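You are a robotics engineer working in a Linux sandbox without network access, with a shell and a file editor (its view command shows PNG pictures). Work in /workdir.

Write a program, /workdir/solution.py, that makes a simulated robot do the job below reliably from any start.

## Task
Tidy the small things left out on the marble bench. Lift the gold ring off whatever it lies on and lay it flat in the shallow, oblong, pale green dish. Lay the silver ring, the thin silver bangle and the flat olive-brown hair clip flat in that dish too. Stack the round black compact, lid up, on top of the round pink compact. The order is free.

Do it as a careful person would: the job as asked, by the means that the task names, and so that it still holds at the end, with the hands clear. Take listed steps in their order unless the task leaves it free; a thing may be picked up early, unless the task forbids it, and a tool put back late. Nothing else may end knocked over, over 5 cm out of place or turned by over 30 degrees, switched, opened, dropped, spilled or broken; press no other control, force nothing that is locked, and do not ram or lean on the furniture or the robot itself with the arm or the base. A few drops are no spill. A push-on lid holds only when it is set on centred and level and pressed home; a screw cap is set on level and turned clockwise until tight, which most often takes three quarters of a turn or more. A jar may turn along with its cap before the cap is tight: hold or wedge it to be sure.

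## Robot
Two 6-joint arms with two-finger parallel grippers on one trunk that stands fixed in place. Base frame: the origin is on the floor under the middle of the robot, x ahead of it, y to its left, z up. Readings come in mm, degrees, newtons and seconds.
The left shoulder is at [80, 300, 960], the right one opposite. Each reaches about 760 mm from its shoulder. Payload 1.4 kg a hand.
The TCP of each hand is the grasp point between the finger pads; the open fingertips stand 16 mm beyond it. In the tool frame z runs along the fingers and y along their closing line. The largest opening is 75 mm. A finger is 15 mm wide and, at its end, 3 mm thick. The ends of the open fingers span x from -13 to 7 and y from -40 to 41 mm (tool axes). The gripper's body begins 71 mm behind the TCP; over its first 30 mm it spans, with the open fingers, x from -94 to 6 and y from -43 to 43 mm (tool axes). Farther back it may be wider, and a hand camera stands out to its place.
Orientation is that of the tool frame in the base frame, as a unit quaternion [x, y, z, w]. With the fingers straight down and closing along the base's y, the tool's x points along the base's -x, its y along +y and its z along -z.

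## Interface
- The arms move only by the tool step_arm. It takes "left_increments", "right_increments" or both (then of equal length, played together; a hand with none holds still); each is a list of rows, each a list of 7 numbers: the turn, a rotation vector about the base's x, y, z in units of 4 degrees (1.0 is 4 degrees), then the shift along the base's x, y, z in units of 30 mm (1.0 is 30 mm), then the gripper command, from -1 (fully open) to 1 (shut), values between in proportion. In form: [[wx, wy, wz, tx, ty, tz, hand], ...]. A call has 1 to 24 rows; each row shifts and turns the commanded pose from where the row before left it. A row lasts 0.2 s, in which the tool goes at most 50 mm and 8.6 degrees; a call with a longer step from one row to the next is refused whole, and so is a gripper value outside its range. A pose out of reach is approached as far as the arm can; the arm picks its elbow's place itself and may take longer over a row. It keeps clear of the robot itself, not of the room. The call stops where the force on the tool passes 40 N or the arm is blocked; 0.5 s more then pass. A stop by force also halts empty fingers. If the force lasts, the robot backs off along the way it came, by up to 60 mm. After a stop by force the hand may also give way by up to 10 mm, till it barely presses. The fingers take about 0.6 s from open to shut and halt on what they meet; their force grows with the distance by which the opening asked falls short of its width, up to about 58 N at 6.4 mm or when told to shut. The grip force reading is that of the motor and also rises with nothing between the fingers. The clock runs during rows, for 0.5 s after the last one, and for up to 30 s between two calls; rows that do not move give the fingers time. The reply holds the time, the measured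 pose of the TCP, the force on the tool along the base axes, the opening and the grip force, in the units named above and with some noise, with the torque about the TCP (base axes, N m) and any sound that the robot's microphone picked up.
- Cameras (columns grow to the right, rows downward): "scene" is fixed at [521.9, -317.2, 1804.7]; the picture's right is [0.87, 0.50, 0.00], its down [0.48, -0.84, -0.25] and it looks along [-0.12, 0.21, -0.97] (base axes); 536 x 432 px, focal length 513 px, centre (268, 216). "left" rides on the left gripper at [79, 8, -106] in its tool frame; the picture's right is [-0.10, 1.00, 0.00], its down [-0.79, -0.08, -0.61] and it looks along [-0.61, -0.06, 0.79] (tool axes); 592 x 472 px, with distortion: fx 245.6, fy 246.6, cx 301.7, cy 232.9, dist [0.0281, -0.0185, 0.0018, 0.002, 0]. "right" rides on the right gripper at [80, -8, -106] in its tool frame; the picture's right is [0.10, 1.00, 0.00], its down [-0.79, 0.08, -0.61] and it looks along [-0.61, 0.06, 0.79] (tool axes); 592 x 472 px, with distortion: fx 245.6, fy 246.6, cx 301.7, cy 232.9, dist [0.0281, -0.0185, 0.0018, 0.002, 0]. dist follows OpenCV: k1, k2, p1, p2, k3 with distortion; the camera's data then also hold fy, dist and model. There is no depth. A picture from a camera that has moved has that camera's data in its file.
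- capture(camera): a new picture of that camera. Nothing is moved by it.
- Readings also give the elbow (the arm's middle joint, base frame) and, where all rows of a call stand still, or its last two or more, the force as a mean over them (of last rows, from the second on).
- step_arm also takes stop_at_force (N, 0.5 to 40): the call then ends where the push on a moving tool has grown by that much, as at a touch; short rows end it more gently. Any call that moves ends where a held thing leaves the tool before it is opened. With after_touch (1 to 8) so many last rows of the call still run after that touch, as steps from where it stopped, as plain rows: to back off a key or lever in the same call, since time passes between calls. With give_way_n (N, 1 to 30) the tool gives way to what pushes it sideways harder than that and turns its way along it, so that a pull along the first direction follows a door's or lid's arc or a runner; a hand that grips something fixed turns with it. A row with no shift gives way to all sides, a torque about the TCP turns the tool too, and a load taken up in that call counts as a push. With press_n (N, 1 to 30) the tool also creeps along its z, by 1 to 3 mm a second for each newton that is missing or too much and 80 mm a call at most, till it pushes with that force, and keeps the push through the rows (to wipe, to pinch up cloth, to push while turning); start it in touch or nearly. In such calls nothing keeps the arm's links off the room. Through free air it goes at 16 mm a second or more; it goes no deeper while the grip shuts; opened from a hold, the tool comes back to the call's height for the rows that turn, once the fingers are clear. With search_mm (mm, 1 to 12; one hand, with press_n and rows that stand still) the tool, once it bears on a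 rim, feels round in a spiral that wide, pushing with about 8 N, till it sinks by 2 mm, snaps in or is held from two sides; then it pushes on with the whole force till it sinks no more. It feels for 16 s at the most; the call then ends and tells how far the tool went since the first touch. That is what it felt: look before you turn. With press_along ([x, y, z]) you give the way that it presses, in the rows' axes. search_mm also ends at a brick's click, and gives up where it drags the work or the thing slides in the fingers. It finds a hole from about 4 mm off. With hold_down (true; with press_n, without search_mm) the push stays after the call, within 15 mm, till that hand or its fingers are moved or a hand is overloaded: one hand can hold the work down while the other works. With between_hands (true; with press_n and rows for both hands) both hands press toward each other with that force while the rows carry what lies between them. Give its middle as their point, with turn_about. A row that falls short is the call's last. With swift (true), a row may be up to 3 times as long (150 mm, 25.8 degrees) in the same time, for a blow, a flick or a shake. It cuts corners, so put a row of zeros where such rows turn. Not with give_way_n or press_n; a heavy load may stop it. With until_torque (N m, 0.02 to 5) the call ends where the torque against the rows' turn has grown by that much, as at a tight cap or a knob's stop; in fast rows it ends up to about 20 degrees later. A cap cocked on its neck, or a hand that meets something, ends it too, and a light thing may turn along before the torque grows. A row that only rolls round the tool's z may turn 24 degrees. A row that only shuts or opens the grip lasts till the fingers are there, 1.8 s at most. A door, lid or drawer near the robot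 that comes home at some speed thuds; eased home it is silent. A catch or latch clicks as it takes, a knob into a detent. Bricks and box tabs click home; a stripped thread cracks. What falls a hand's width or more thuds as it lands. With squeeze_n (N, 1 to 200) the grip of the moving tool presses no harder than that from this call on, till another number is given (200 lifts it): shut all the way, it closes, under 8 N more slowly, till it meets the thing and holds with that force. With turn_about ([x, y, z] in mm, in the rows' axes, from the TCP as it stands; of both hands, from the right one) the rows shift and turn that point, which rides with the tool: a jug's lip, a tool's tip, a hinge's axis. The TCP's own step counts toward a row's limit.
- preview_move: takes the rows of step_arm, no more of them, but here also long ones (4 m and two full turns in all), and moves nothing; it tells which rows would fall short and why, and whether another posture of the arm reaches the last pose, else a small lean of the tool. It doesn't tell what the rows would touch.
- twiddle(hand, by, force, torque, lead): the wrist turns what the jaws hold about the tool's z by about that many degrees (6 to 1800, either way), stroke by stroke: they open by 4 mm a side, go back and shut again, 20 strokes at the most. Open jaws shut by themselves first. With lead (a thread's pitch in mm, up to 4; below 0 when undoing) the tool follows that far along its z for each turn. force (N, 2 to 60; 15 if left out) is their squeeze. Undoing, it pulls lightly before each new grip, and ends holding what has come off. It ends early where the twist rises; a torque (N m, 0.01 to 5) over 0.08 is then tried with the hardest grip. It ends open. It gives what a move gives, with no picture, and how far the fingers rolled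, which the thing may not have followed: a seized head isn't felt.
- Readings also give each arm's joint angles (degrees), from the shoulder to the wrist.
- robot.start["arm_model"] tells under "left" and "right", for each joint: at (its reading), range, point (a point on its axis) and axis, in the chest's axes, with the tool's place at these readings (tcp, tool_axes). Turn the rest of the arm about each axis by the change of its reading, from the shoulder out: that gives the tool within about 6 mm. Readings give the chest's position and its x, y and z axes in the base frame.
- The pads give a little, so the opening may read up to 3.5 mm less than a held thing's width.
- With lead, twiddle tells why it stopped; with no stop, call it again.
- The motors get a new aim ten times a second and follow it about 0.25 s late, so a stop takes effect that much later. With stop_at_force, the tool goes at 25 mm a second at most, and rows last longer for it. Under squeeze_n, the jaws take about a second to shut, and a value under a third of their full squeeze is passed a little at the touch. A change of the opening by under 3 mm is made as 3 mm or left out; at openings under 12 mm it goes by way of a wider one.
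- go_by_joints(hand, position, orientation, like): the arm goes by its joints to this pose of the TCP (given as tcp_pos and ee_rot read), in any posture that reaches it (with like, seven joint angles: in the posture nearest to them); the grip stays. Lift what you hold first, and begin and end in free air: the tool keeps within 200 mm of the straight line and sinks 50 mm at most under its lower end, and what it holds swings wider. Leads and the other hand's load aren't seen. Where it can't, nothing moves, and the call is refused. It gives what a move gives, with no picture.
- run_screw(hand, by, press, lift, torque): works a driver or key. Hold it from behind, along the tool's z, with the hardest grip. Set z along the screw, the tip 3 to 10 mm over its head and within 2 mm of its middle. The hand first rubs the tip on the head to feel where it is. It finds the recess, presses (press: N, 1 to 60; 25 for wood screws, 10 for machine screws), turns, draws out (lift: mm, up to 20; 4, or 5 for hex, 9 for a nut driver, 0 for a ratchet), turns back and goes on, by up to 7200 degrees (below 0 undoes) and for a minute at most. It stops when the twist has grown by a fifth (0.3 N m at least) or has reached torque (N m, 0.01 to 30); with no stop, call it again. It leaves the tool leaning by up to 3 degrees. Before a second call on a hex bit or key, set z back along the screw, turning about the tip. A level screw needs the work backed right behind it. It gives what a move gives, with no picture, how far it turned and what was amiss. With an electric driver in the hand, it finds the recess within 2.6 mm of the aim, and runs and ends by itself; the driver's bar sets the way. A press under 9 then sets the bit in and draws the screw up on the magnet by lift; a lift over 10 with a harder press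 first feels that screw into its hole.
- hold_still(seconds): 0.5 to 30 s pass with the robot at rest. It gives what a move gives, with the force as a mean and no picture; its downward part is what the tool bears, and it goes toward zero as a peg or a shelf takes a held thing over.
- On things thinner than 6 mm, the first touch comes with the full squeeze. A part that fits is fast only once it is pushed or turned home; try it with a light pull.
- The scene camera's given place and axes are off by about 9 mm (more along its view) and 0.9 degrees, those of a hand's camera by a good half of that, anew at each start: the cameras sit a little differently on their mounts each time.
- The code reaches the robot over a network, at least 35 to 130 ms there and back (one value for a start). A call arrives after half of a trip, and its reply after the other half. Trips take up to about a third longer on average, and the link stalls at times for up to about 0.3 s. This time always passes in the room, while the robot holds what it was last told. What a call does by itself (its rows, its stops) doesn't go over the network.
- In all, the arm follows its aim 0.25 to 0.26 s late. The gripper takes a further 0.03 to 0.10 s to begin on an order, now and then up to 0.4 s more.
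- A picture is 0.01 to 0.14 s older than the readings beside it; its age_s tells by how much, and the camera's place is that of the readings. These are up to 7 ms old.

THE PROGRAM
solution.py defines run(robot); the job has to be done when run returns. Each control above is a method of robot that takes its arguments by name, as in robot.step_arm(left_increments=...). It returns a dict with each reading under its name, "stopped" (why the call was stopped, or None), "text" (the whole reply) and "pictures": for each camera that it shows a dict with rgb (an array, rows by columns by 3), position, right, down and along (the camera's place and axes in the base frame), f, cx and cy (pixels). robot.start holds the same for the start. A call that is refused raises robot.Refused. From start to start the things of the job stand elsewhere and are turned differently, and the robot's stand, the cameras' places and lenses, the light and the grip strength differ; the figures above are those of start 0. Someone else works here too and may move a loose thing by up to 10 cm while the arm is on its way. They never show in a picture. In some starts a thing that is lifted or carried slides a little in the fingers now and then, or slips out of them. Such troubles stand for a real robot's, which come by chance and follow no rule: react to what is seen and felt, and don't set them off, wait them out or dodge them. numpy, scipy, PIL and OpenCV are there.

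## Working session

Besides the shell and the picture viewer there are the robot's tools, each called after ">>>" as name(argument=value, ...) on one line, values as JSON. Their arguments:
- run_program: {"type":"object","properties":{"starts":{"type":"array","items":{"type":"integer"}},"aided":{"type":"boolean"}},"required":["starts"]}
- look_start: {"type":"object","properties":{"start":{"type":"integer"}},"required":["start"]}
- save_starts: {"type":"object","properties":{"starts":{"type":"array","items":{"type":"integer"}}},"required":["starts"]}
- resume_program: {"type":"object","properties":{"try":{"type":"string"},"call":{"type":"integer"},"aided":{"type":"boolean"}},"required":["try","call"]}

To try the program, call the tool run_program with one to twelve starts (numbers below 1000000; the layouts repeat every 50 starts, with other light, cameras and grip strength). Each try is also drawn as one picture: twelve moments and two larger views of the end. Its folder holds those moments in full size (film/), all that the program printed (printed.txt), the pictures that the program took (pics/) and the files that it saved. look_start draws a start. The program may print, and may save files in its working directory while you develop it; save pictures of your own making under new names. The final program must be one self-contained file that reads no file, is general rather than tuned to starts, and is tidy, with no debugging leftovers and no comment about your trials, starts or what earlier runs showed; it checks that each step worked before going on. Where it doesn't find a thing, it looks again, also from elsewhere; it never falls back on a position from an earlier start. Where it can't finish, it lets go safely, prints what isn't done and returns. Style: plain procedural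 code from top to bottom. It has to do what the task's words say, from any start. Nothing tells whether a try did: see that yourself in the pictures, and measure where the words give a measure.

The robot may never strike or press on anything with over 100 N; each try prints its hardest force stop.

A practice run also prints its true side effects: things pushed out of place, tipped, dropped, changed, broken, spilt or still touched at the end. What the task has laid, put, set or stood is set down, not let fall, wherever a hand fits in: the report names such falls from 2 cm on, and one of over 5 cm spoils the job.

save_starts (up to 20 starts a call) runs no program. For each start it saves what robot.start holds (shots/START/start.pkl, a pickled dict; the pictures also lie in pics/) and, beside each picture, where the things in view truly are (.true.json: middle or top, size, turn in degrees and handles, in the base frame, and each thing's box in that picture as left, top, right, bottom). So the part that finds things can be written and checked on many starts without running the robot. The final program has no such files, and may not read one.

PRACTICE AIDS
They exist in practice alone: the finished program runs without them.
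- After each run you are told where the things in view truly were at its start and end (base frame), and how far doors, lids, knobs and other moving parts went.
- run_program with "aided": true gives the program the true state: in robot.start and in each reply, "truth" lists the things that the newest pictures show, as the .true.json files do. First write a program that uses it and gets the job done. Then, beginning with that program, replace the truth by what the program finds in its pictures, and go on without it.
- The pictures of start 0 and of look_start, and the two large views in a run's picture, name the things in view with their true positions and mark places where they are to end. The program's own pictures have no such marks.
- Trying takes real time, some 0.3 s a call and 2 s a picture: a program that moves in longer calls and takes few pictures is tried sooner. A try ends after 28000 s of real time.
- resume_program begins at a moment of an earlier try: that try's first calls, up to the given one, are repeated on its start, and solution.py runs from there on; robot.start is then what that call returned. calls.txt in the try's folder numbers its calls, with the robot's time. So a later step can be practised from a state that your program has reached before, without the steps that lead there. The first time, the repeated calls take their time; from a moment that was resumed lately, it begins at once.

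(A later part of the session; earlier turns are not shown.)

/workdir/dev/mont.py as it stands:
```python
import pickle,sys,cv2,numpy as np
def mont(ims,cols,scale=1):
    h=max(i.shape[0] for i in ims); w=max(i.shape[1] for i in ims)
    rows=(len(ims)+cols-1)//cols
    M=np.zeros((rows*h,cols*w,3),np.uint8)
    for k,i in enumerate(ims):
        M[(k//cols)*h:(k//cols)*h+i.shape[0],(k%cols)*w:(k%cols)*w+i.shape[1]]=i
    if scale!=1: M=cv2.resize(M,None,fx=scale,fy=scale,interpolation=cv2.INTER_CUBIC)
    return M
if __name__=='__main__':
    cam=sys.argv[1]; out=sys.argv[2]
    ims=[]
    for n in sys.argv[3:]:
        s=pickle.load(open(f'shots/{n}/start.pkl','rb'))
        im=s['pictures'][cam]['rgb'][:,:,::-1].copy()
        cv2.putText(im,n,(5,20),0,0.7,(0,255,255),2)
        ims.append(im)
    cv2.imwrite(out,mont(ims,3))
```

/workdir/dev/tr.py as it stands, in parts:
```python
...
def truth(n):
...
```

```bash
cd /workdir; head -5 runs/003_start0/calls.txt | cut -c1-200; ls runs/003_start0/film
cat > solution.py <<'E'
import pickle, numpy as np
from scipy.spatial.transform import Rotation as Ro
def ori(head,pitch):
    return Ro.from_euler('z',head,degrees=True).as_matrix()@Ro.from_euler('y',-pitch,degrees=True).as_matrix()@np.diag([-1.,1,-1])
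def run(robot):
    log=[]; S=dict(robot.start); cmd={}; grip={'left':-1,'right':-1}
    T={}
    def upd(r):
        for t in r.get('truth',[]):
            if 'size' in t and 'centre' in t: T.setdefault(t['name'],{})[tuple(np.round(t['centre']))]=t
            if 'top' in t: T['dish']=t
    upd(S)
    for h in grip: cmd[h]=(np.array(S[h+'_tcp_pos']),Ro.from_quat(S[h+'_ee_rot']).as_matrix())
    def go(h,p,R,g=None,step=25):
        p0,R0=cmd[h]; d=np.array(p)-p0; w=Ro.from_matrix(R@R0.T).as_rotvec(degrees=True)
        if g is not None: grip[h]=g
        n=int(max(1,np.ceil(np.linalg.norm(d)/step),np.ceil(np.linalg.norm(w)/6)))
        rows=[[*(w/n/4),*(d/n/30),grip[h]]]*n
        while rows:
            r=robot.step_arm(**{h+'_increments':[[float(x) for x in q] for q in rows[:24]]}); rows=rows[24:]
            S.update({k:v for k,v in r.items() if k!='pictures'})
            if r['stopped'] or 'out of reach' in r['text']: print('!!',r['stopped'],[l for l in r['text'].split('\n') if 'reach' in l])
        cmd[h]=(np.array(p,float),R)
        Rm=Ro.from_quat(S[h+'_ee_rot']).as_matrix()
        print(h[0],np.round(p),'err',np.round(np.array(S[h+'_tcp_pos'])-p,1),np.round(Ro.from_matrix(Rm@R.T).as_rotvec(degrees=True),1),S[h+'_force'])
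    def cap(c,tag):
        r=robot.capture(camera=c); upd(r)
        log.append(dict(tag=tag,cam=c,pic=r['pictures'][c],truth=r.get('truth'),S={k:v for k,v in S.items() if k not in('truth','pictures')}))
    park={'left':(np.array([250,430,1000.]),ori(30,20)),'right':(np.array([250,-430,1000.]),ori(-30,20))}
    for h in grip:
        p,R=cmd[h]; go(h,[p[0],p[1],max(p[2],980)],R); go(h,*park[h])
    cap('scene','park')
    dish=np.array(T['dish']['top']); pink=dish+[-115,60,14]
    comps=sorted(T['powder compact'],key=lambda c:np.hypot(*(np.array(c)-pink)[:2]))
    todo=[('right','silver',np.array(list(T['silver ring'])[0])),('right','bangle',np.array(list(T['bangle'])[0])),('right','pink',pink),('right','dish',dish+[-10,-30,0]),
          ('left','clip',np.array(list(T['hair clip'])[0])),('left','black',np.array(comps[1])+[0,0,10]),('left','pink',pink),('left','dish',dish+[-20,35,0])]
    last=None
    for h,name,p in todo:
        if last and last!=h: go(last,*park[last])
        last=h
        b=np.array([60,300 if h=='left' else -300]); d=p[:2]-b; r=np.hypot(*d); head=np.degrees(np.arctan2(d[1],d[0]))
        pitch=max(22,np.interp(r+20,[460,500,550,590,640,660,680],[0,10,20,30,40,45,47]))
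        R=ori(head,pitch); u=np.r_[d/r,0]
        print(name,r,pitch)
        for back,up in ((50,130),(25,80),(0,50),(0,30)):
            go(h,p-u*back+[0,0,up],R); cap(h,f'{name} {up}')
        if name in('silver','clip'):
            for g in (0.0,0.6,1): 
                go(h,*cmd[h],g=g); cap(h,f'{name} g{g}')
            go(h,*cmd[h],g=-1)
        if name=='dish': cap('scene',name)
        go(h,p-u*50+[0,0,130],R); cap(h,f'{name} up')
    pickle.dump(log,open('log.pkl','wb'))
E
```

```text
1 0.8 s step_arm
2 0.9 s capture
3 1.9 s step_arm
4 2.6 s step_arm
5 3.4 s step_arm
00_0s.png
01_6s.png
02_6s.png
03_11s.png
04_17s.png
05_22s.png
06_22s.png
07_28s.png
08_33s.png
09_38s.png
10_38s.png
11_39s.png
```

>>> run_program(starts=[0,4], aided=true)

```text
start 0: the program ran to its end; ended at 78 s after 102 calls; force stops 0; side effects: none; picture: runs/004_start0/film.png
truly, at the start (base frame, mm): gold ring middle [450.0, -20.0, 871.0], turned -90.0 degrees; jewellery dish top [565.0, -80.0, 854.0], turned -90.0 degrees; silver ring middle [394.0, -155.0, 853.0], turned 171.0 degrees; bangle middle [505.0, -343.0, 854.0], turned -126.0 degrees; hair clip middle [527.0, 191.0, 854.0], turned -160.0 degrees; powder compact middle [567.0, 65.0, 855.0], turned -70.0 degrees; powder compact middle [450.0, -20.0, 855.0], turned -90.0 degrees; compact lid middle [450.0, -20.0, 865.0], turned to -0.0 degrees (shut 0.0, open 115.0); hair clip jaw middle [525.0, 190.0, 857.0], turned to -0.0 degrees (shut 0.0, open 28.0); jewellery dish middle [565.0, -80.0, 858.0], turned -90.0 degrees; Sunday lid middle [497.0, 546.0, 876.0], turned to -0.0 degrees (shut 0.0, open 120.0); Saturday lid middle [497.0, 581.0, 876.0], turned to -0.0 degrees (shut 0.0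, open 120.0); compact lid middle [567.0, 65.0, 865.0], turned to -0.0 degrees (shut 0.0, open 115.0); Friday lid middle [497.0, 615.0, 876.0], turned to -0.0 degrees (shut 0.0, open 120.0); travel bottle cap middle [710.0, 230.0, 968.0], turned -80.0 degrees; Thursday lid middle [497.0, 650.0, 876.0], turned to -0.0 degrees (shut 0.0, open 120.0)
truly, at the end (base frame, mm): gold ring middle [450.0, -20.0, 871.0], turned -90.0 degrees; jewellery dish top [565.0, -80.0, 854.0], turned -90.0 degrees; silver ring middle [394.0, -155.0, 853.0], turned 171.0 degrees; bangle middle [505.0, -343.0, 854.0], turned -126.0 degrees; hair clip middle [527.0, 191.0, 854.0], turned -160.0 degrees; powder compact middle [567.0, 65.0, 855.0], turned -70.0 degrees; powder compact middle [450.0, -20.0, 855.0], turned -90.0 degrees; compact lid middle [450.0, -20.0, 865.0], turned to -0.0 degrees (shut 0.0, open 115.0); jewellery dish middle [565.0, -80.0, 858.0], turned -90.0 degrees; compact lid middle [567.0, 65.0, 865.0], turned to -0.0 degrees (shut 0.0, open 115.0); hair clip jaw middle [525.0, 190.0, 857.0], turned to -0.0 degrees (shut 0.0, open 28.0); mixing cup middle [700.0, 120.0, 885.0], turned -90.0 degrees; vitamin caplet middle [793.0, -20.0, 857.0], turned -90.0 degrees; vitamin caplet middle [793.0, -45.0, 857.0], turned -90.0 degrees; vitamin caplet middle [793.0, 5.0, 857.0], turned -90.0 degrees; travel bottle cap middle [710.0, 230.0, 968.0], turned -80.0 degrees
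truly, parts that move: compact lid turns from 0 (shut) to 115 (open) degrees: -0 at the start, -0 to -0 on the way, -0 at the end; hair clip jaw turns from 0 (shut) to 28 (open) degrees: -0 at the start, -0 to -0 on the way, -0 at the end; Sunday lid turns from 0 (shut) to 120 (open) degrees: -0 at the start, -0 to -0 on the way, -0 at the end; Saturday lid turns from 0 (shut) to 120 (open) degrees: -0 at the start, -0 to -0 on the way, -0 at the end; compact lid turns from 0 (shut) to 115 (open) degrees: -0 at the start, -0 to -0 on the way, -0 at the end; Friday lid turns from 0 (shut) to 120 (open) degrees: -0 at the start, -0 to -0 on the way, -0 at the end; Thursday lid turns from 0 (shut) to 120 (open) degrees: -0 at the start, -0 to -0 on the way, -0 at the end; compact lid turns from 0 (shut) to 115 (open) degrees: -0 at the start, -0 to -0 on the way, -0 at the end
 0.8 -0.9 -0.4] [1.1, -0.1, 2.8]
r [409. -49. 998.] err [-0.1 -0.9 -6. ] [-0.3  0.5 -0.1] [1.0, 0.9, -1.8]
dish 530.2122216622322 22
r [ 508. -128.  984.] err [-0.2 -0.7  5.3] [ 0.2 -0.4  0. ] [-10.0, -3.6, -4.1]
r [ 532. -119.  934.] err [0.4 0.3 6.2] [ 0.2 -0.6  0. ] [0.7, 1.3, 2.4]
r [ 555. -110.  904.] err [-2.6 -0.6  2. ] [-0.2  0.6 -0.1] [-8.9, -3.5, -1.9]
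r [ 555. -110.  884.] err [1.9 0.7 3.1] [ 0.3 -0.6 -0.1] [6.0, 3.4, 1.5]
r [ 508. -128.  984.] err [ 2.6  0.4 -7.5] [-0.2  0.7  0.1] [-2.8, -2.0, -2.6]
r [ 250. -430. 1000.] err [ 3.1 -1.6  0. ] [-0.5 -0.3 -0.3] [3.3, -0.6, 2.1]
clip 479.5518741491894 22
l [478. 202. 984.] err [-3.7  3.4  1.9] [ 0.1 -0.4  0.5] [-8.4, 2.0, -4.7]
l [503. 197. 934.] err [0.9 1.9 8.2] [ 0.  -0.9  0.4] [-0.1, 0.0, 2.5]
l [527. 191. 904.] err [-3.   2.7  2.8] [0.3 0.2 0.4] [-5.9, 1.3, 0.7]
l [527. 191. 884.] err [3.5 2.8 9.5] [-0.1 -1.   0.4] [4.9, -1.7, 3.3]
l [527. 191. 884.] err [2.8 2.2 7.4] [-0.  -0.8  0.3] [-2.0, 1.1, -0.1]
l [527. 191. 884.] err [2.9 1.7 7.5] [-0.  -0.8  0.3] [-1.4, -0.4, 0.9]
l [527. 191. 884.] err [2.7 1.8 7.3] [-0.  -0.8  0.2] [0.7, -0.5, 0.9]
l [527. 191. 884.] err [1.6 3.1 4.7] [ 0.  -0.5  0. ] [-1.5, 0.1, -0.4]
l [478. 202. 984.] err [ 0.4  1.8 -7.1] [ 0.3  0.8 -0.2] [0.8, 0.6, -3.2]
black 558.8148172695495 27.203704317387377
l [522.  86. 995.] err [-0.3 -0.4  4.1] [-0.4 -0.4  0.1] [-7.3, 3.8, -2.9]
l [544.  76. 945.] err [ 0.6 -1.4  7.5] [-0.6 -0.6  0.1] [-1.1, 0.8, 1.6]
l [567.  65. 915.] err [-5.   1.4  1.8] [-0.   0.3  0.1] [-10.5, 5.4, -2.5]
l [567.  65. 895.] err [-1.4  0.4  2.6] [-0.2 -0.1  0.2] [1.8, -1.4, 0.7]
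l [522.  86. 995.] err [ -1.2   0.9 -11.3] [0.1 0.8 0. ] [0.7, -0.3, -2.3]
pink 504.47993022517755 22
l [411.  12. 998.] err [ 3.   0.6 -2.6] [ 0.2  0.3 -0.2] [0.7, 1.8, -1.0]
l [431.  -4. 948.] err [0.7 1.3 7.6] [-0.5 -0.4 -0.1] [-0.7, 1.1, 1.1]
l [450. -20. 918.] err [-1.2  2.7  3.2] [ 0.1  0.3 -0. ] [-7.3, 5.2, -2.8]
l [450. -20. 898.] err [ 3.3 -0.7 10.4] [-0.7 -0.7 -0. ] [0.2, 0.6, 1.8]
l [411.  12. 998.] err [  0.8   2.  -10.2] [ 0.7  0.9 -0.2] [0.2, 0.2, -3.0]
dish 595.1890455981192 35.03780911962383
l [504. -16. 984.] err [-3.7  0.   3. ] [ 0.1  0.3 -0.4] [-11.2, 7.2, -5.2]
l [525. -31. 934.] err [-3.8 -0.7  4.3] [ 0.1  0.3 -0.5] [-12.0, 7.7, -2.9]
l [545. -45. 904.] err [ 0.4 -2.9  4.3] [-0.2 -0.1 -0.3] [-10.6, 7.4, -2.2]
l [545. -45. 884.] err [ 2.1 -4.   7. ] [-0.4 -0.5 -0.2] [7.2, -5.2, 3.0]
l [504. -16. 984.] err [ 1.1 -1.9 -6.2] [ 0.2  0.5 -0.2] [4.3, -3.2, 0.6]

start 4: the program ran to its end; ended at 80 s after 102 calls; force stops 0; side effects: none; picture: runs/004_start4/film.png
truly, at the start (base frame, mm): gold ring middle [550.0, 30.0, 871.0], turned -90.0 degrees; jewellery dish top [665.0, -30.0, 854.0], turned -90.0 degrees; silver ring middle [581.0, -123.0, 853.0], turned 44.0 degrees; bangle middle [531.0, -220.0, 854.0], turned 86.0 degrees; hair clip middle [519.0, 107.0, 854.0], turned 151.0 degrees; powder compact middle [657.0, 204.0, 855.0], turned 128.0 degrees; powder compact middle [550.0, 30.0, 855.0], turned -90.0 degrees; hair clip jaw middle [517.0, 108.0, 857.0], turned to -0.0 degrees (shut 0.0, open 28.0); compact lid middle [550.0, 30.0, 865.0], turned to -0.0 degrees (shut 0.0, open 115.0); compact lid middle [657.0, 204.0, 865.0], turned to -0.0 degrees (shut 0.0, open 115.0)
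truly, at the end (base frame, mm): gold ring middle [550.0, 30.0, 871.0], turned -90.0 degrees; jewellery dish top [664.0, -31.0, 854.0], turned -90.0 degrees; silver ring middle [581.0, -123.0, 853.0], turned 44.0 degrees; bangle middle [531.0, -220.0, 854.0], turned 86.0 degrees; powder compact middle [657.0, 204.0, 855.0], turned 128.0 degrees; compact lid middle [550.0, 30.0, 865.0], turned to -0.0 degrees (shut 0.0, open 115.0); jewellery dish middle [664.0, -31.0, 858.0], turned -90.0 degrees; compact lid middle [657.0, 204.0, 865.0], turned to -0.0 degrees (shut 0.0, open 115.0); mixing cup middle [800.0, 170.0, 885.0], turned -90.0 degrees; vitamin caplet middle [893.0, 30.0, 857.0], turned -90.0 degrees; vitamin caplet middle [893.0, 55.0, 857.0], turned -90.0 degrees; vitamin caplet middle [893.0, 5.0, 857.0], turned -90.0 degrees; tablet dish middle [905.0, 30.0, 855.0], turned -90.0 degrees; travel bottle middle [810.0, 280.0, 911.0], turned -80.0 degrees; calcium caplet middle [917.0, 30.0, 857.0], turned -90.0 degrees; calcium caplet middle [917.0, 55.0, 857.0], turned -90.0 degrees
truly, parts that move: hair clip jaw turns from 0 (shut) to 28 (open) degrees: -0 at the start, -0 to -0 on the way, -0 at the end; compact lid turns from 0 (shut) to 115 (open) degrees: -0 at the start, -0 to -0 on the way, -0 at the end; compact lid turns from 0 (shut) to 115 (open) degrees: -0 at the start, -0 to -0 on the way, -0 at the end; compact lid turns from 0 (shut) to 115 (open) degrees: -0 at the start, -0 to -0 on the way, -0 at the end; Sunday lid turns from 0 (shut) to 120 (open) degrees: -0 at the start, -0 to -0 on the way, -0 at the end; Saturday lid turns from 0 (shut) to 120 (open) degrees: -0 at the start, -0 to -0 on the way, -0 at the end; Friday lid turns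 from 0 (shut) to 120 (open) degrees: -0 at the start, -0 to -0 on the way, -0 at the end; compact lid turns from 0 (shut) to 115 (open) degrees: -0 at the start, -0 to -0 on the way, -0 at the end
4]
r [509.   2. 998.] err [  0.3  -0.9 -11.9] [-0.4  1.  -0.3] [-1.0, -0.7, -2.6]
dish 641.5800807381726 45.15800807381726
r [609. -79. 984.] err [-1.1  2.   5.6] [ 0.3 -0.9  0.2] [-6.6, -1.7, -2.1]
r [632. -69. 934.] err [-4.4 -0.   3.4] [-0.1 -0.   0.2] [-12.4, -5.1, -2.1]
r [655. -60. 904.] err [-1.4  0.5  2.6] [ 0.3 -0.9  0.1] [-13.1, -4.8, -2.2]
r [655. -60. 884.] err [0.3 0.5 8.6] [ 0.3 -0.9  0.1] [0.1, 1.7, 1.0]
r [609. -79. 984.] err [ 1.2 -0.2 -5.8] [-0.   0.1 -0. ] [11.7, 4.9, 2.0]
r [ 250. -430. 1000.] err [-2.4  0.   2.6] [-0.3 -0.2  0.2] [0.6, 0.6, -0.7]
clip 497.92569726817675 22
l [473. 126. 984.] err [-1.5  2.   1.5] [-0.2 -0.5  0.5] [-8.9, 4.1, -3.0]
l [496. 117. 934.] err [0.4 0.8 5.9] [-0.2 -0.5  0.5] [-1.1, 0.3, 1.4]
l [519. 107. 904.] err [-3.4  2.5  3.1] [0.  0.1 0.4] [-7.0, 4.0, -1.0]
l [519. 107. 884.] err [1.9 0.3 7.9] [-0.3 -0.7  0.5] [0.2, -0.7, 2.5]
l [519. 107. 884.] err [1.  0.1 6.6] [-0.2 -0.6  0.4] [-0.3, 0.2, 1.9]
l [519. 107. 884.] err [0.9 0.1 6.3] [-0.2 -0.7  0.2] [-1.8, 1.2, 0.5]
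l [519. 107. 884.] err [0.8 0.3 5.6] [-0.2 -0.6  0.1] [-3.7, 1.4, -0.1]
l [519. 107. 884.] err [0.  0.6 4.1] [-0.1 -0.2  0.2] [-4.8, 2.6, -0.5]
l [473. 126. 984.] err [-2.4  2.1 -9.7] [0.5 1.2 0.2] [-0.3, 0.7, -3.3]
black 604.6693311223912 36.933866224478244
l [608. 212. 995.] err [-2.8 -1.2  3.5] [ 0.2 -0.2 -0.3] [-13.9, 1.6, -4.3]
l [632. 208. 945.] err [-2.6 -0.8  7.6] [ 0.2 -0.4 -0.3] [3.1, -1.2, 2.4]
l [657. 204. 915.] err [-2.2 -0.5  3.1] [ 0.2 -0.6 -0.2] [-11.3, 2.0, -2.3]
l [657. 204. 895.] err [-2.4 -0.3  1. ] [ 0.3  0.2 -0.2] [4.4, -1.2, 1.5]
l [608. 212. 995.] err [  0.5   0.5 -11.5] [ 0.4  1.2 -0.2] [-1.5, -0.3, -3.6]
pink 559.4640292279746 27.36600730699365
l [506.  54. 998.] err [2.  2.3 5.2] [-0.3 -0.6  0.1] [-1.0, -0.2, -0.6]
l [528.  42. 948.] err [-0.6  2.6  6.4] [-0.3 -0.5 -0. ] [-5.6, 2.3, 0.0]
l [550.  30. 918.] err [-1.2  1.1  3.8] [-0.4 -0.7 -0.2] [-12.8, 6.1, -1.6]
l [550.  30. 898.] err [-3.5  1.4 -4. ] [ 0.3  0.5 -0.2] [10.1, -4.5, 1.7]
l [506.  54. 998.] err [-0.9  0.2 -7.8] [ 0.3  0.6 -0.2] [7.1, -3.5, -0.4]
dish 655.1717332119877 46.51717332119877
l [600.  28. 984.] err [-3.6  0.8  8.6] [-0.1 -0.2 -0.1] [5.6, -3.2, 2.4]
l [623.  16. 934.] err [-3.4  0.1  5.1] [ 0.1  0.1 -0.1] [-10.5, 6.0, -2.0]
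l [645.   5. 904.] err [ 1.5 -1.8  9.4] [-0.6 -1.1 -0.3] [-13.3, 4.6, -1.4]
l [645.   5. 884.] err [-0.2 -1.6  2.7] [ 0.  -0.4 -0.1] [12.4, -7.1, 3.5]
l [600.  28. 984.] err [ 0.9 -1.5 -6.7] [ 0.2  0.1 -0.2] [4.8, -2.3, 0.7]
```

```bash
cd /workdir; cat > dev/show.py <<'E'
import pickle,sys,cv2
sys.path.insert(0,'dev')
from mont import mont
L=pickle.load(open(sys.argv[1]+'/log.pkl','rb'))
ims=[]
for k in map(int,sys.argv[2:]):
    im=L[k]['pic']['rgb'][:,:,::-1].copy(); cv2.putText(im,f"{k} {L[k]['tag']}",(5,20),0,0.6,(0,255,255),2); ims.append(im)
cv2.imwrite('v/a.png',mont(ims,3))
print([(k,l['tag']) for k,l in enumerate(L)]) if len(sys.argv)<4 else 0
E
python3 dev/show.py runs/004_start0 0; python3 dev/show.py runs/004_start0 1 2 4 7 12 17 25 28 36
```

```text
[(0, 'park'), (1, 'silver 130'), (2, 'silver 80'), (3, 'silver 50'), (4, 'silver 30'), (5, 'silver g0.0'), (6, 'silver g0.6'), (7, 'silver g1'), (8, 'silver up'), (9, 'bangle 130'), (10, 'bangle 80'), (11, 'bangle 50'), (12, 'bangle 30'), (13, 'bangle up'), (14, 'pink 130'), (15, 'pink 80'), (16, 'pink 50'), (17, 'pink 30'), (18, 'pink up'), (19, 'dish 130'), (20, 'dish 80'), (21, 'dish 50'), (22, 'dish 30'), (23, 'dish'), (24, 'dish up'), (25, 'clip 130'), (26, 'clip 80'), (27, 'clip 50'), (28, 'clip 30'), (29, 'clip g0.0'), (30, 'clip g0.6'), (31, 'clip g1'), (32, 'clip up'), (33, 'black 130'), (34, 'black 80'), (35, 'black 50'), (36, 'black 30'), (37, 'black up'), (38, 'pink 130'), (39, 'pink 80'), (40, 'pink 50'), (41, 'pink 30'), (42, 'pink up'), (43, 'dish 130'), (44, 'dish 80'), (45, 'dish 50'), (46, 'dish 30'), (47, 'dish'), (48, 'dish up')]
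```

View /workdir/v/a.png

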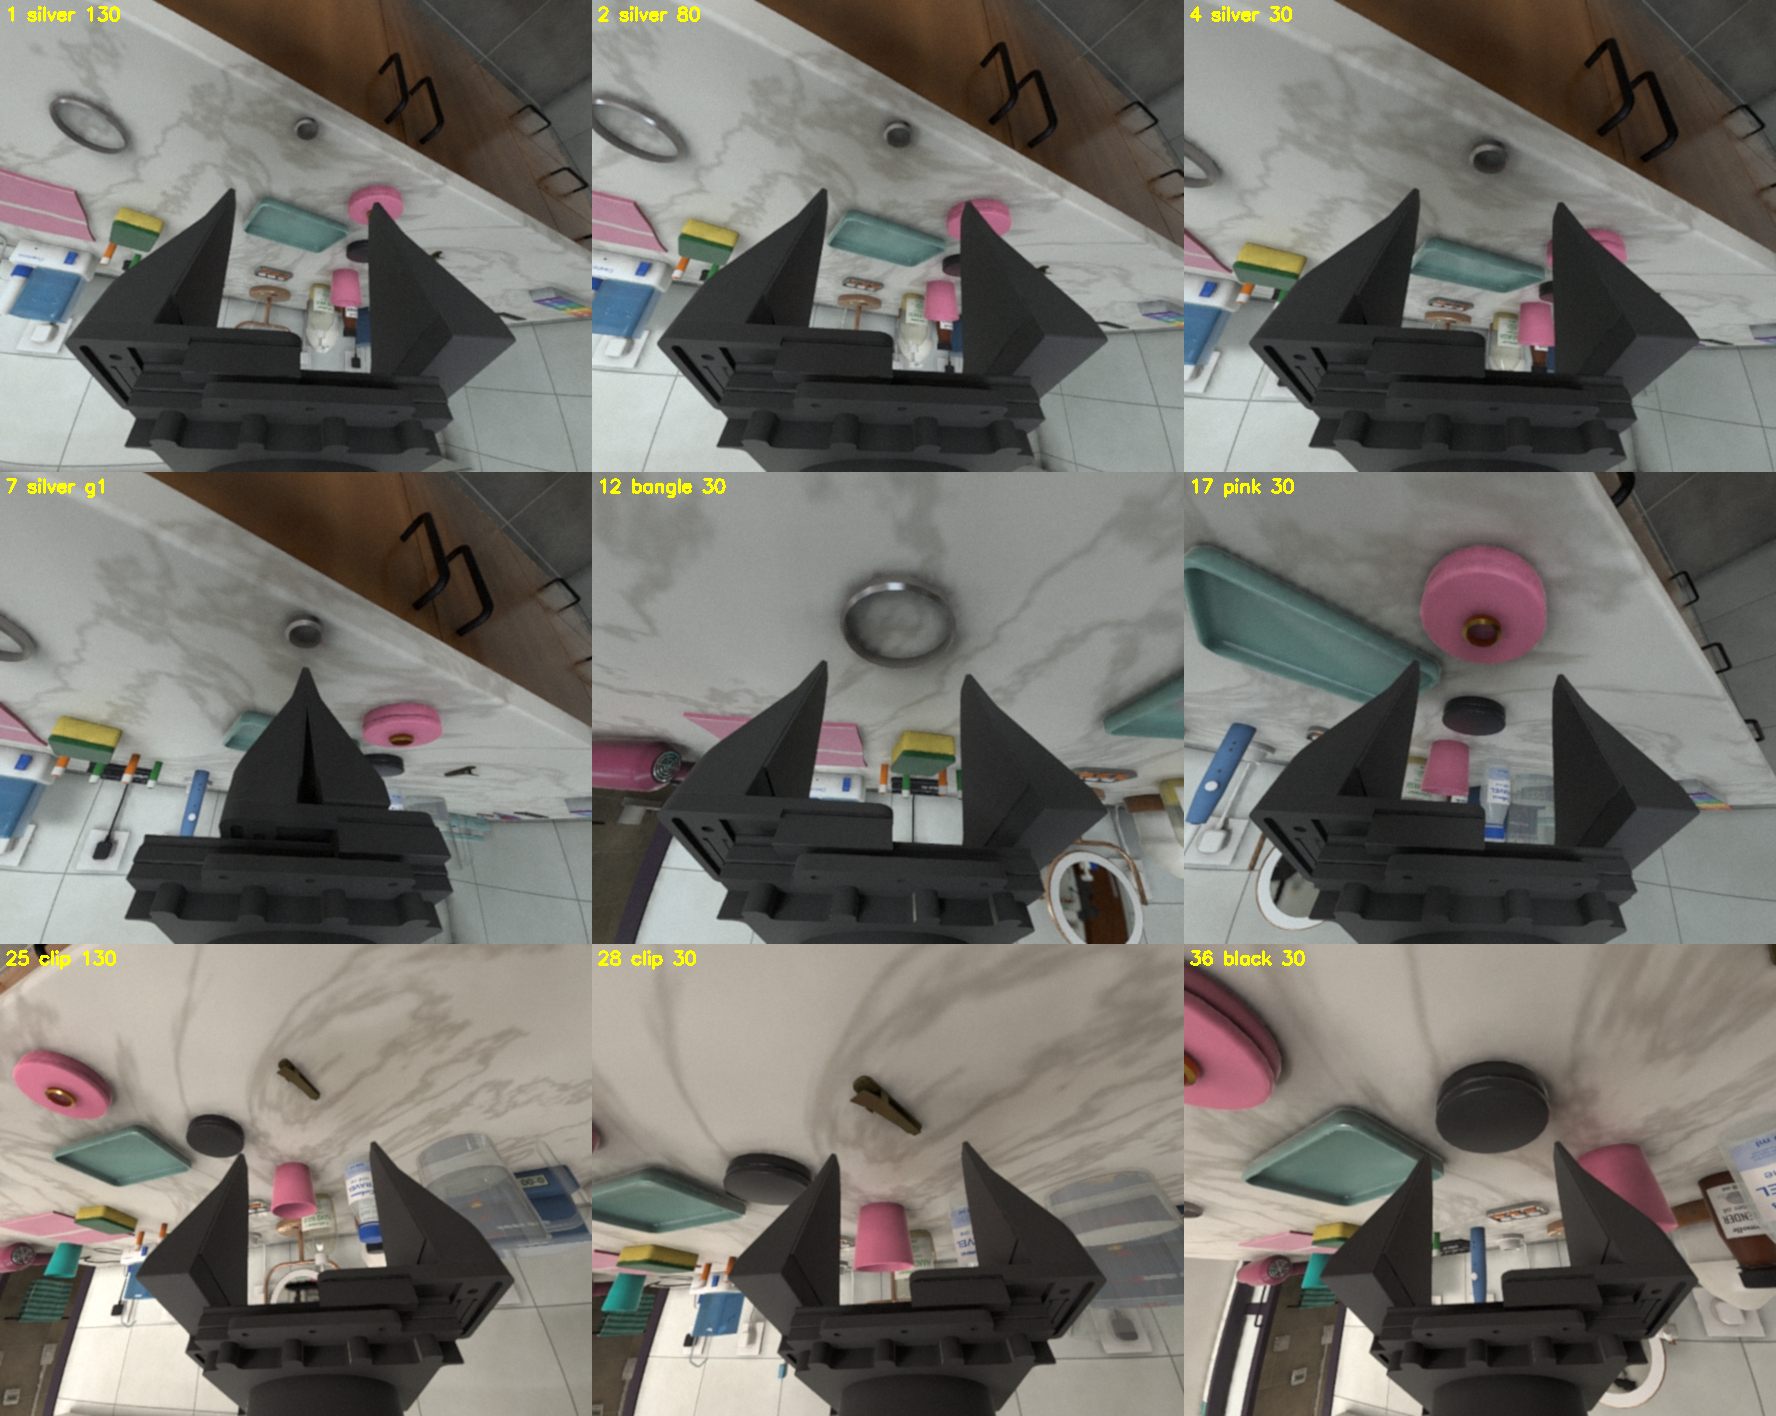

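View /workdir/runs/004_start4/film.png

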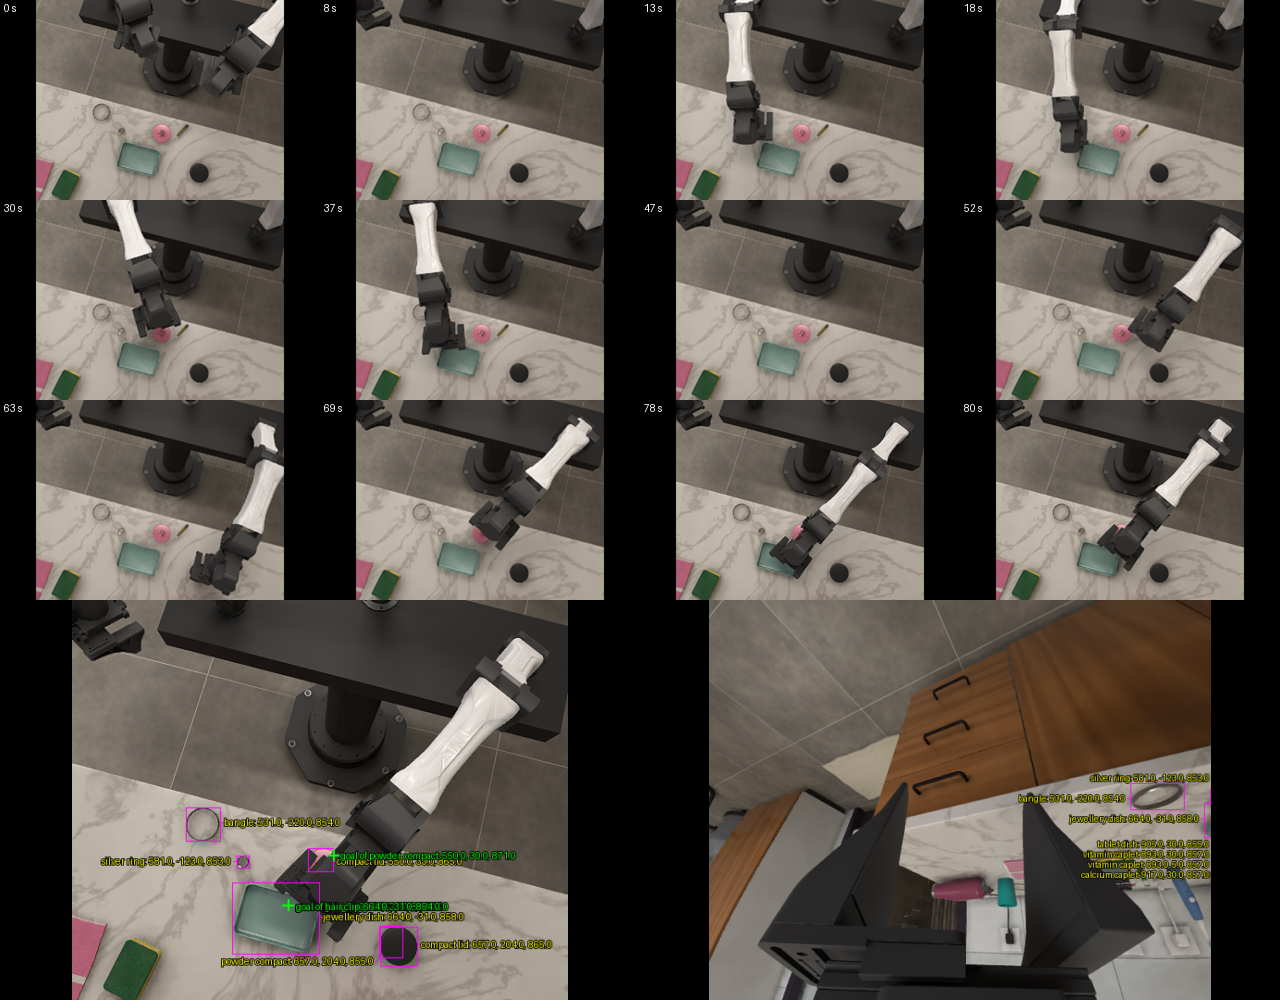

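```bash
cd /workdir; cat > dev/vis.py <<'E'
import numpy as np, cv2
BENCH=850.0
def rot(v):
    return cv2.Rodrigues(np.asarray(v,float).reshape(3,1))[0]
def rotvec(R):
    return cv2.Rodrigues(np.asarray(R,float))[0].ravel()
def view_of(p):
    A=np.array([p['right'],p['down'],p['along']],float).T
    U,_,V=np.linalg.svd(A)
    return dict(rgb=np.asarray(p['rgb']),C=np.array(p['position'],float),R=U@V,f=np.array([p['f'],p.get('fy',p['f'])],float),c=np.array([p['cx'],p['cy']],float)-0.5,dist=np.array(p.get('dist',np.zeros(5)),float))
def project(v,X):
    Y=(np.asarray(X,float)-v['C'])@v['R']
    z=Y[...,2]; zz=np.maximum(z,1e-3)
    x=np.clip(Y[...,0]/zz,-1.9,1.9);y=np.clip(Y[...,1]/zz,-1.9,1.9)
    k1,k2,p1,p2,k3=v['dist']; r2=x*x+y*y; g=1+np.minimum(r2,3)*(k1+np.minimum(r2,3)*k2)
    u=(x*g+2*p1*x*y+p2*(r2+2*x*x))*v['f'][0]+v['c'][0]; w=(y*g+p1*(r2+2*y*y)+2*p2*x*y)*v['f'][1]+v['c'][1]
    return np.where((z>1)[...,None],np.stack([u,w],-1),-1e3)
def grid(x0,x1,y0,y1,s,z):
    xs=np.arange(x0,x1,s);ys=np.arange(y0,y1,s)
    X,Y=np.meshgrid(xs,ys)
    return np.stack([X,Y,np.full_like(X,z)],-1)
def sample(img,uv,border=0):
    uv=uv.astype(np.float32)
    return cv2.remap(img,uv[...,0],uv[...,1],cv2.INTER_LINEAR,borderMode=cv2.BORDER_CONSTANT,borderValue=border)
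E
cat > dev/o1.py <<'E'
import sys,pickle; sys.path.insert(0,'dev')
from vis import *; from mont import mont
ims=[]
for run,ks in (('runs/004_start0',(0,1,12,36)),('runs/004_start4',(0,4,22,46))):
  L=pickle.load(open(run+'/log.pkl','rb'))
  x0=330 if run[-1]=='0' else 430
  for k in ks:
    v=view_of(L[k]['pic']); G=grid(x0,x0+440,-420,380,1.0,850)
    ims.append(sample(v['rgb'],project(v,G))[:,:,::-1])
cv2.imwrite('v/a.png',mont(ims,4))
E
python3 dev/o1.py
```

```text
(no output)
```

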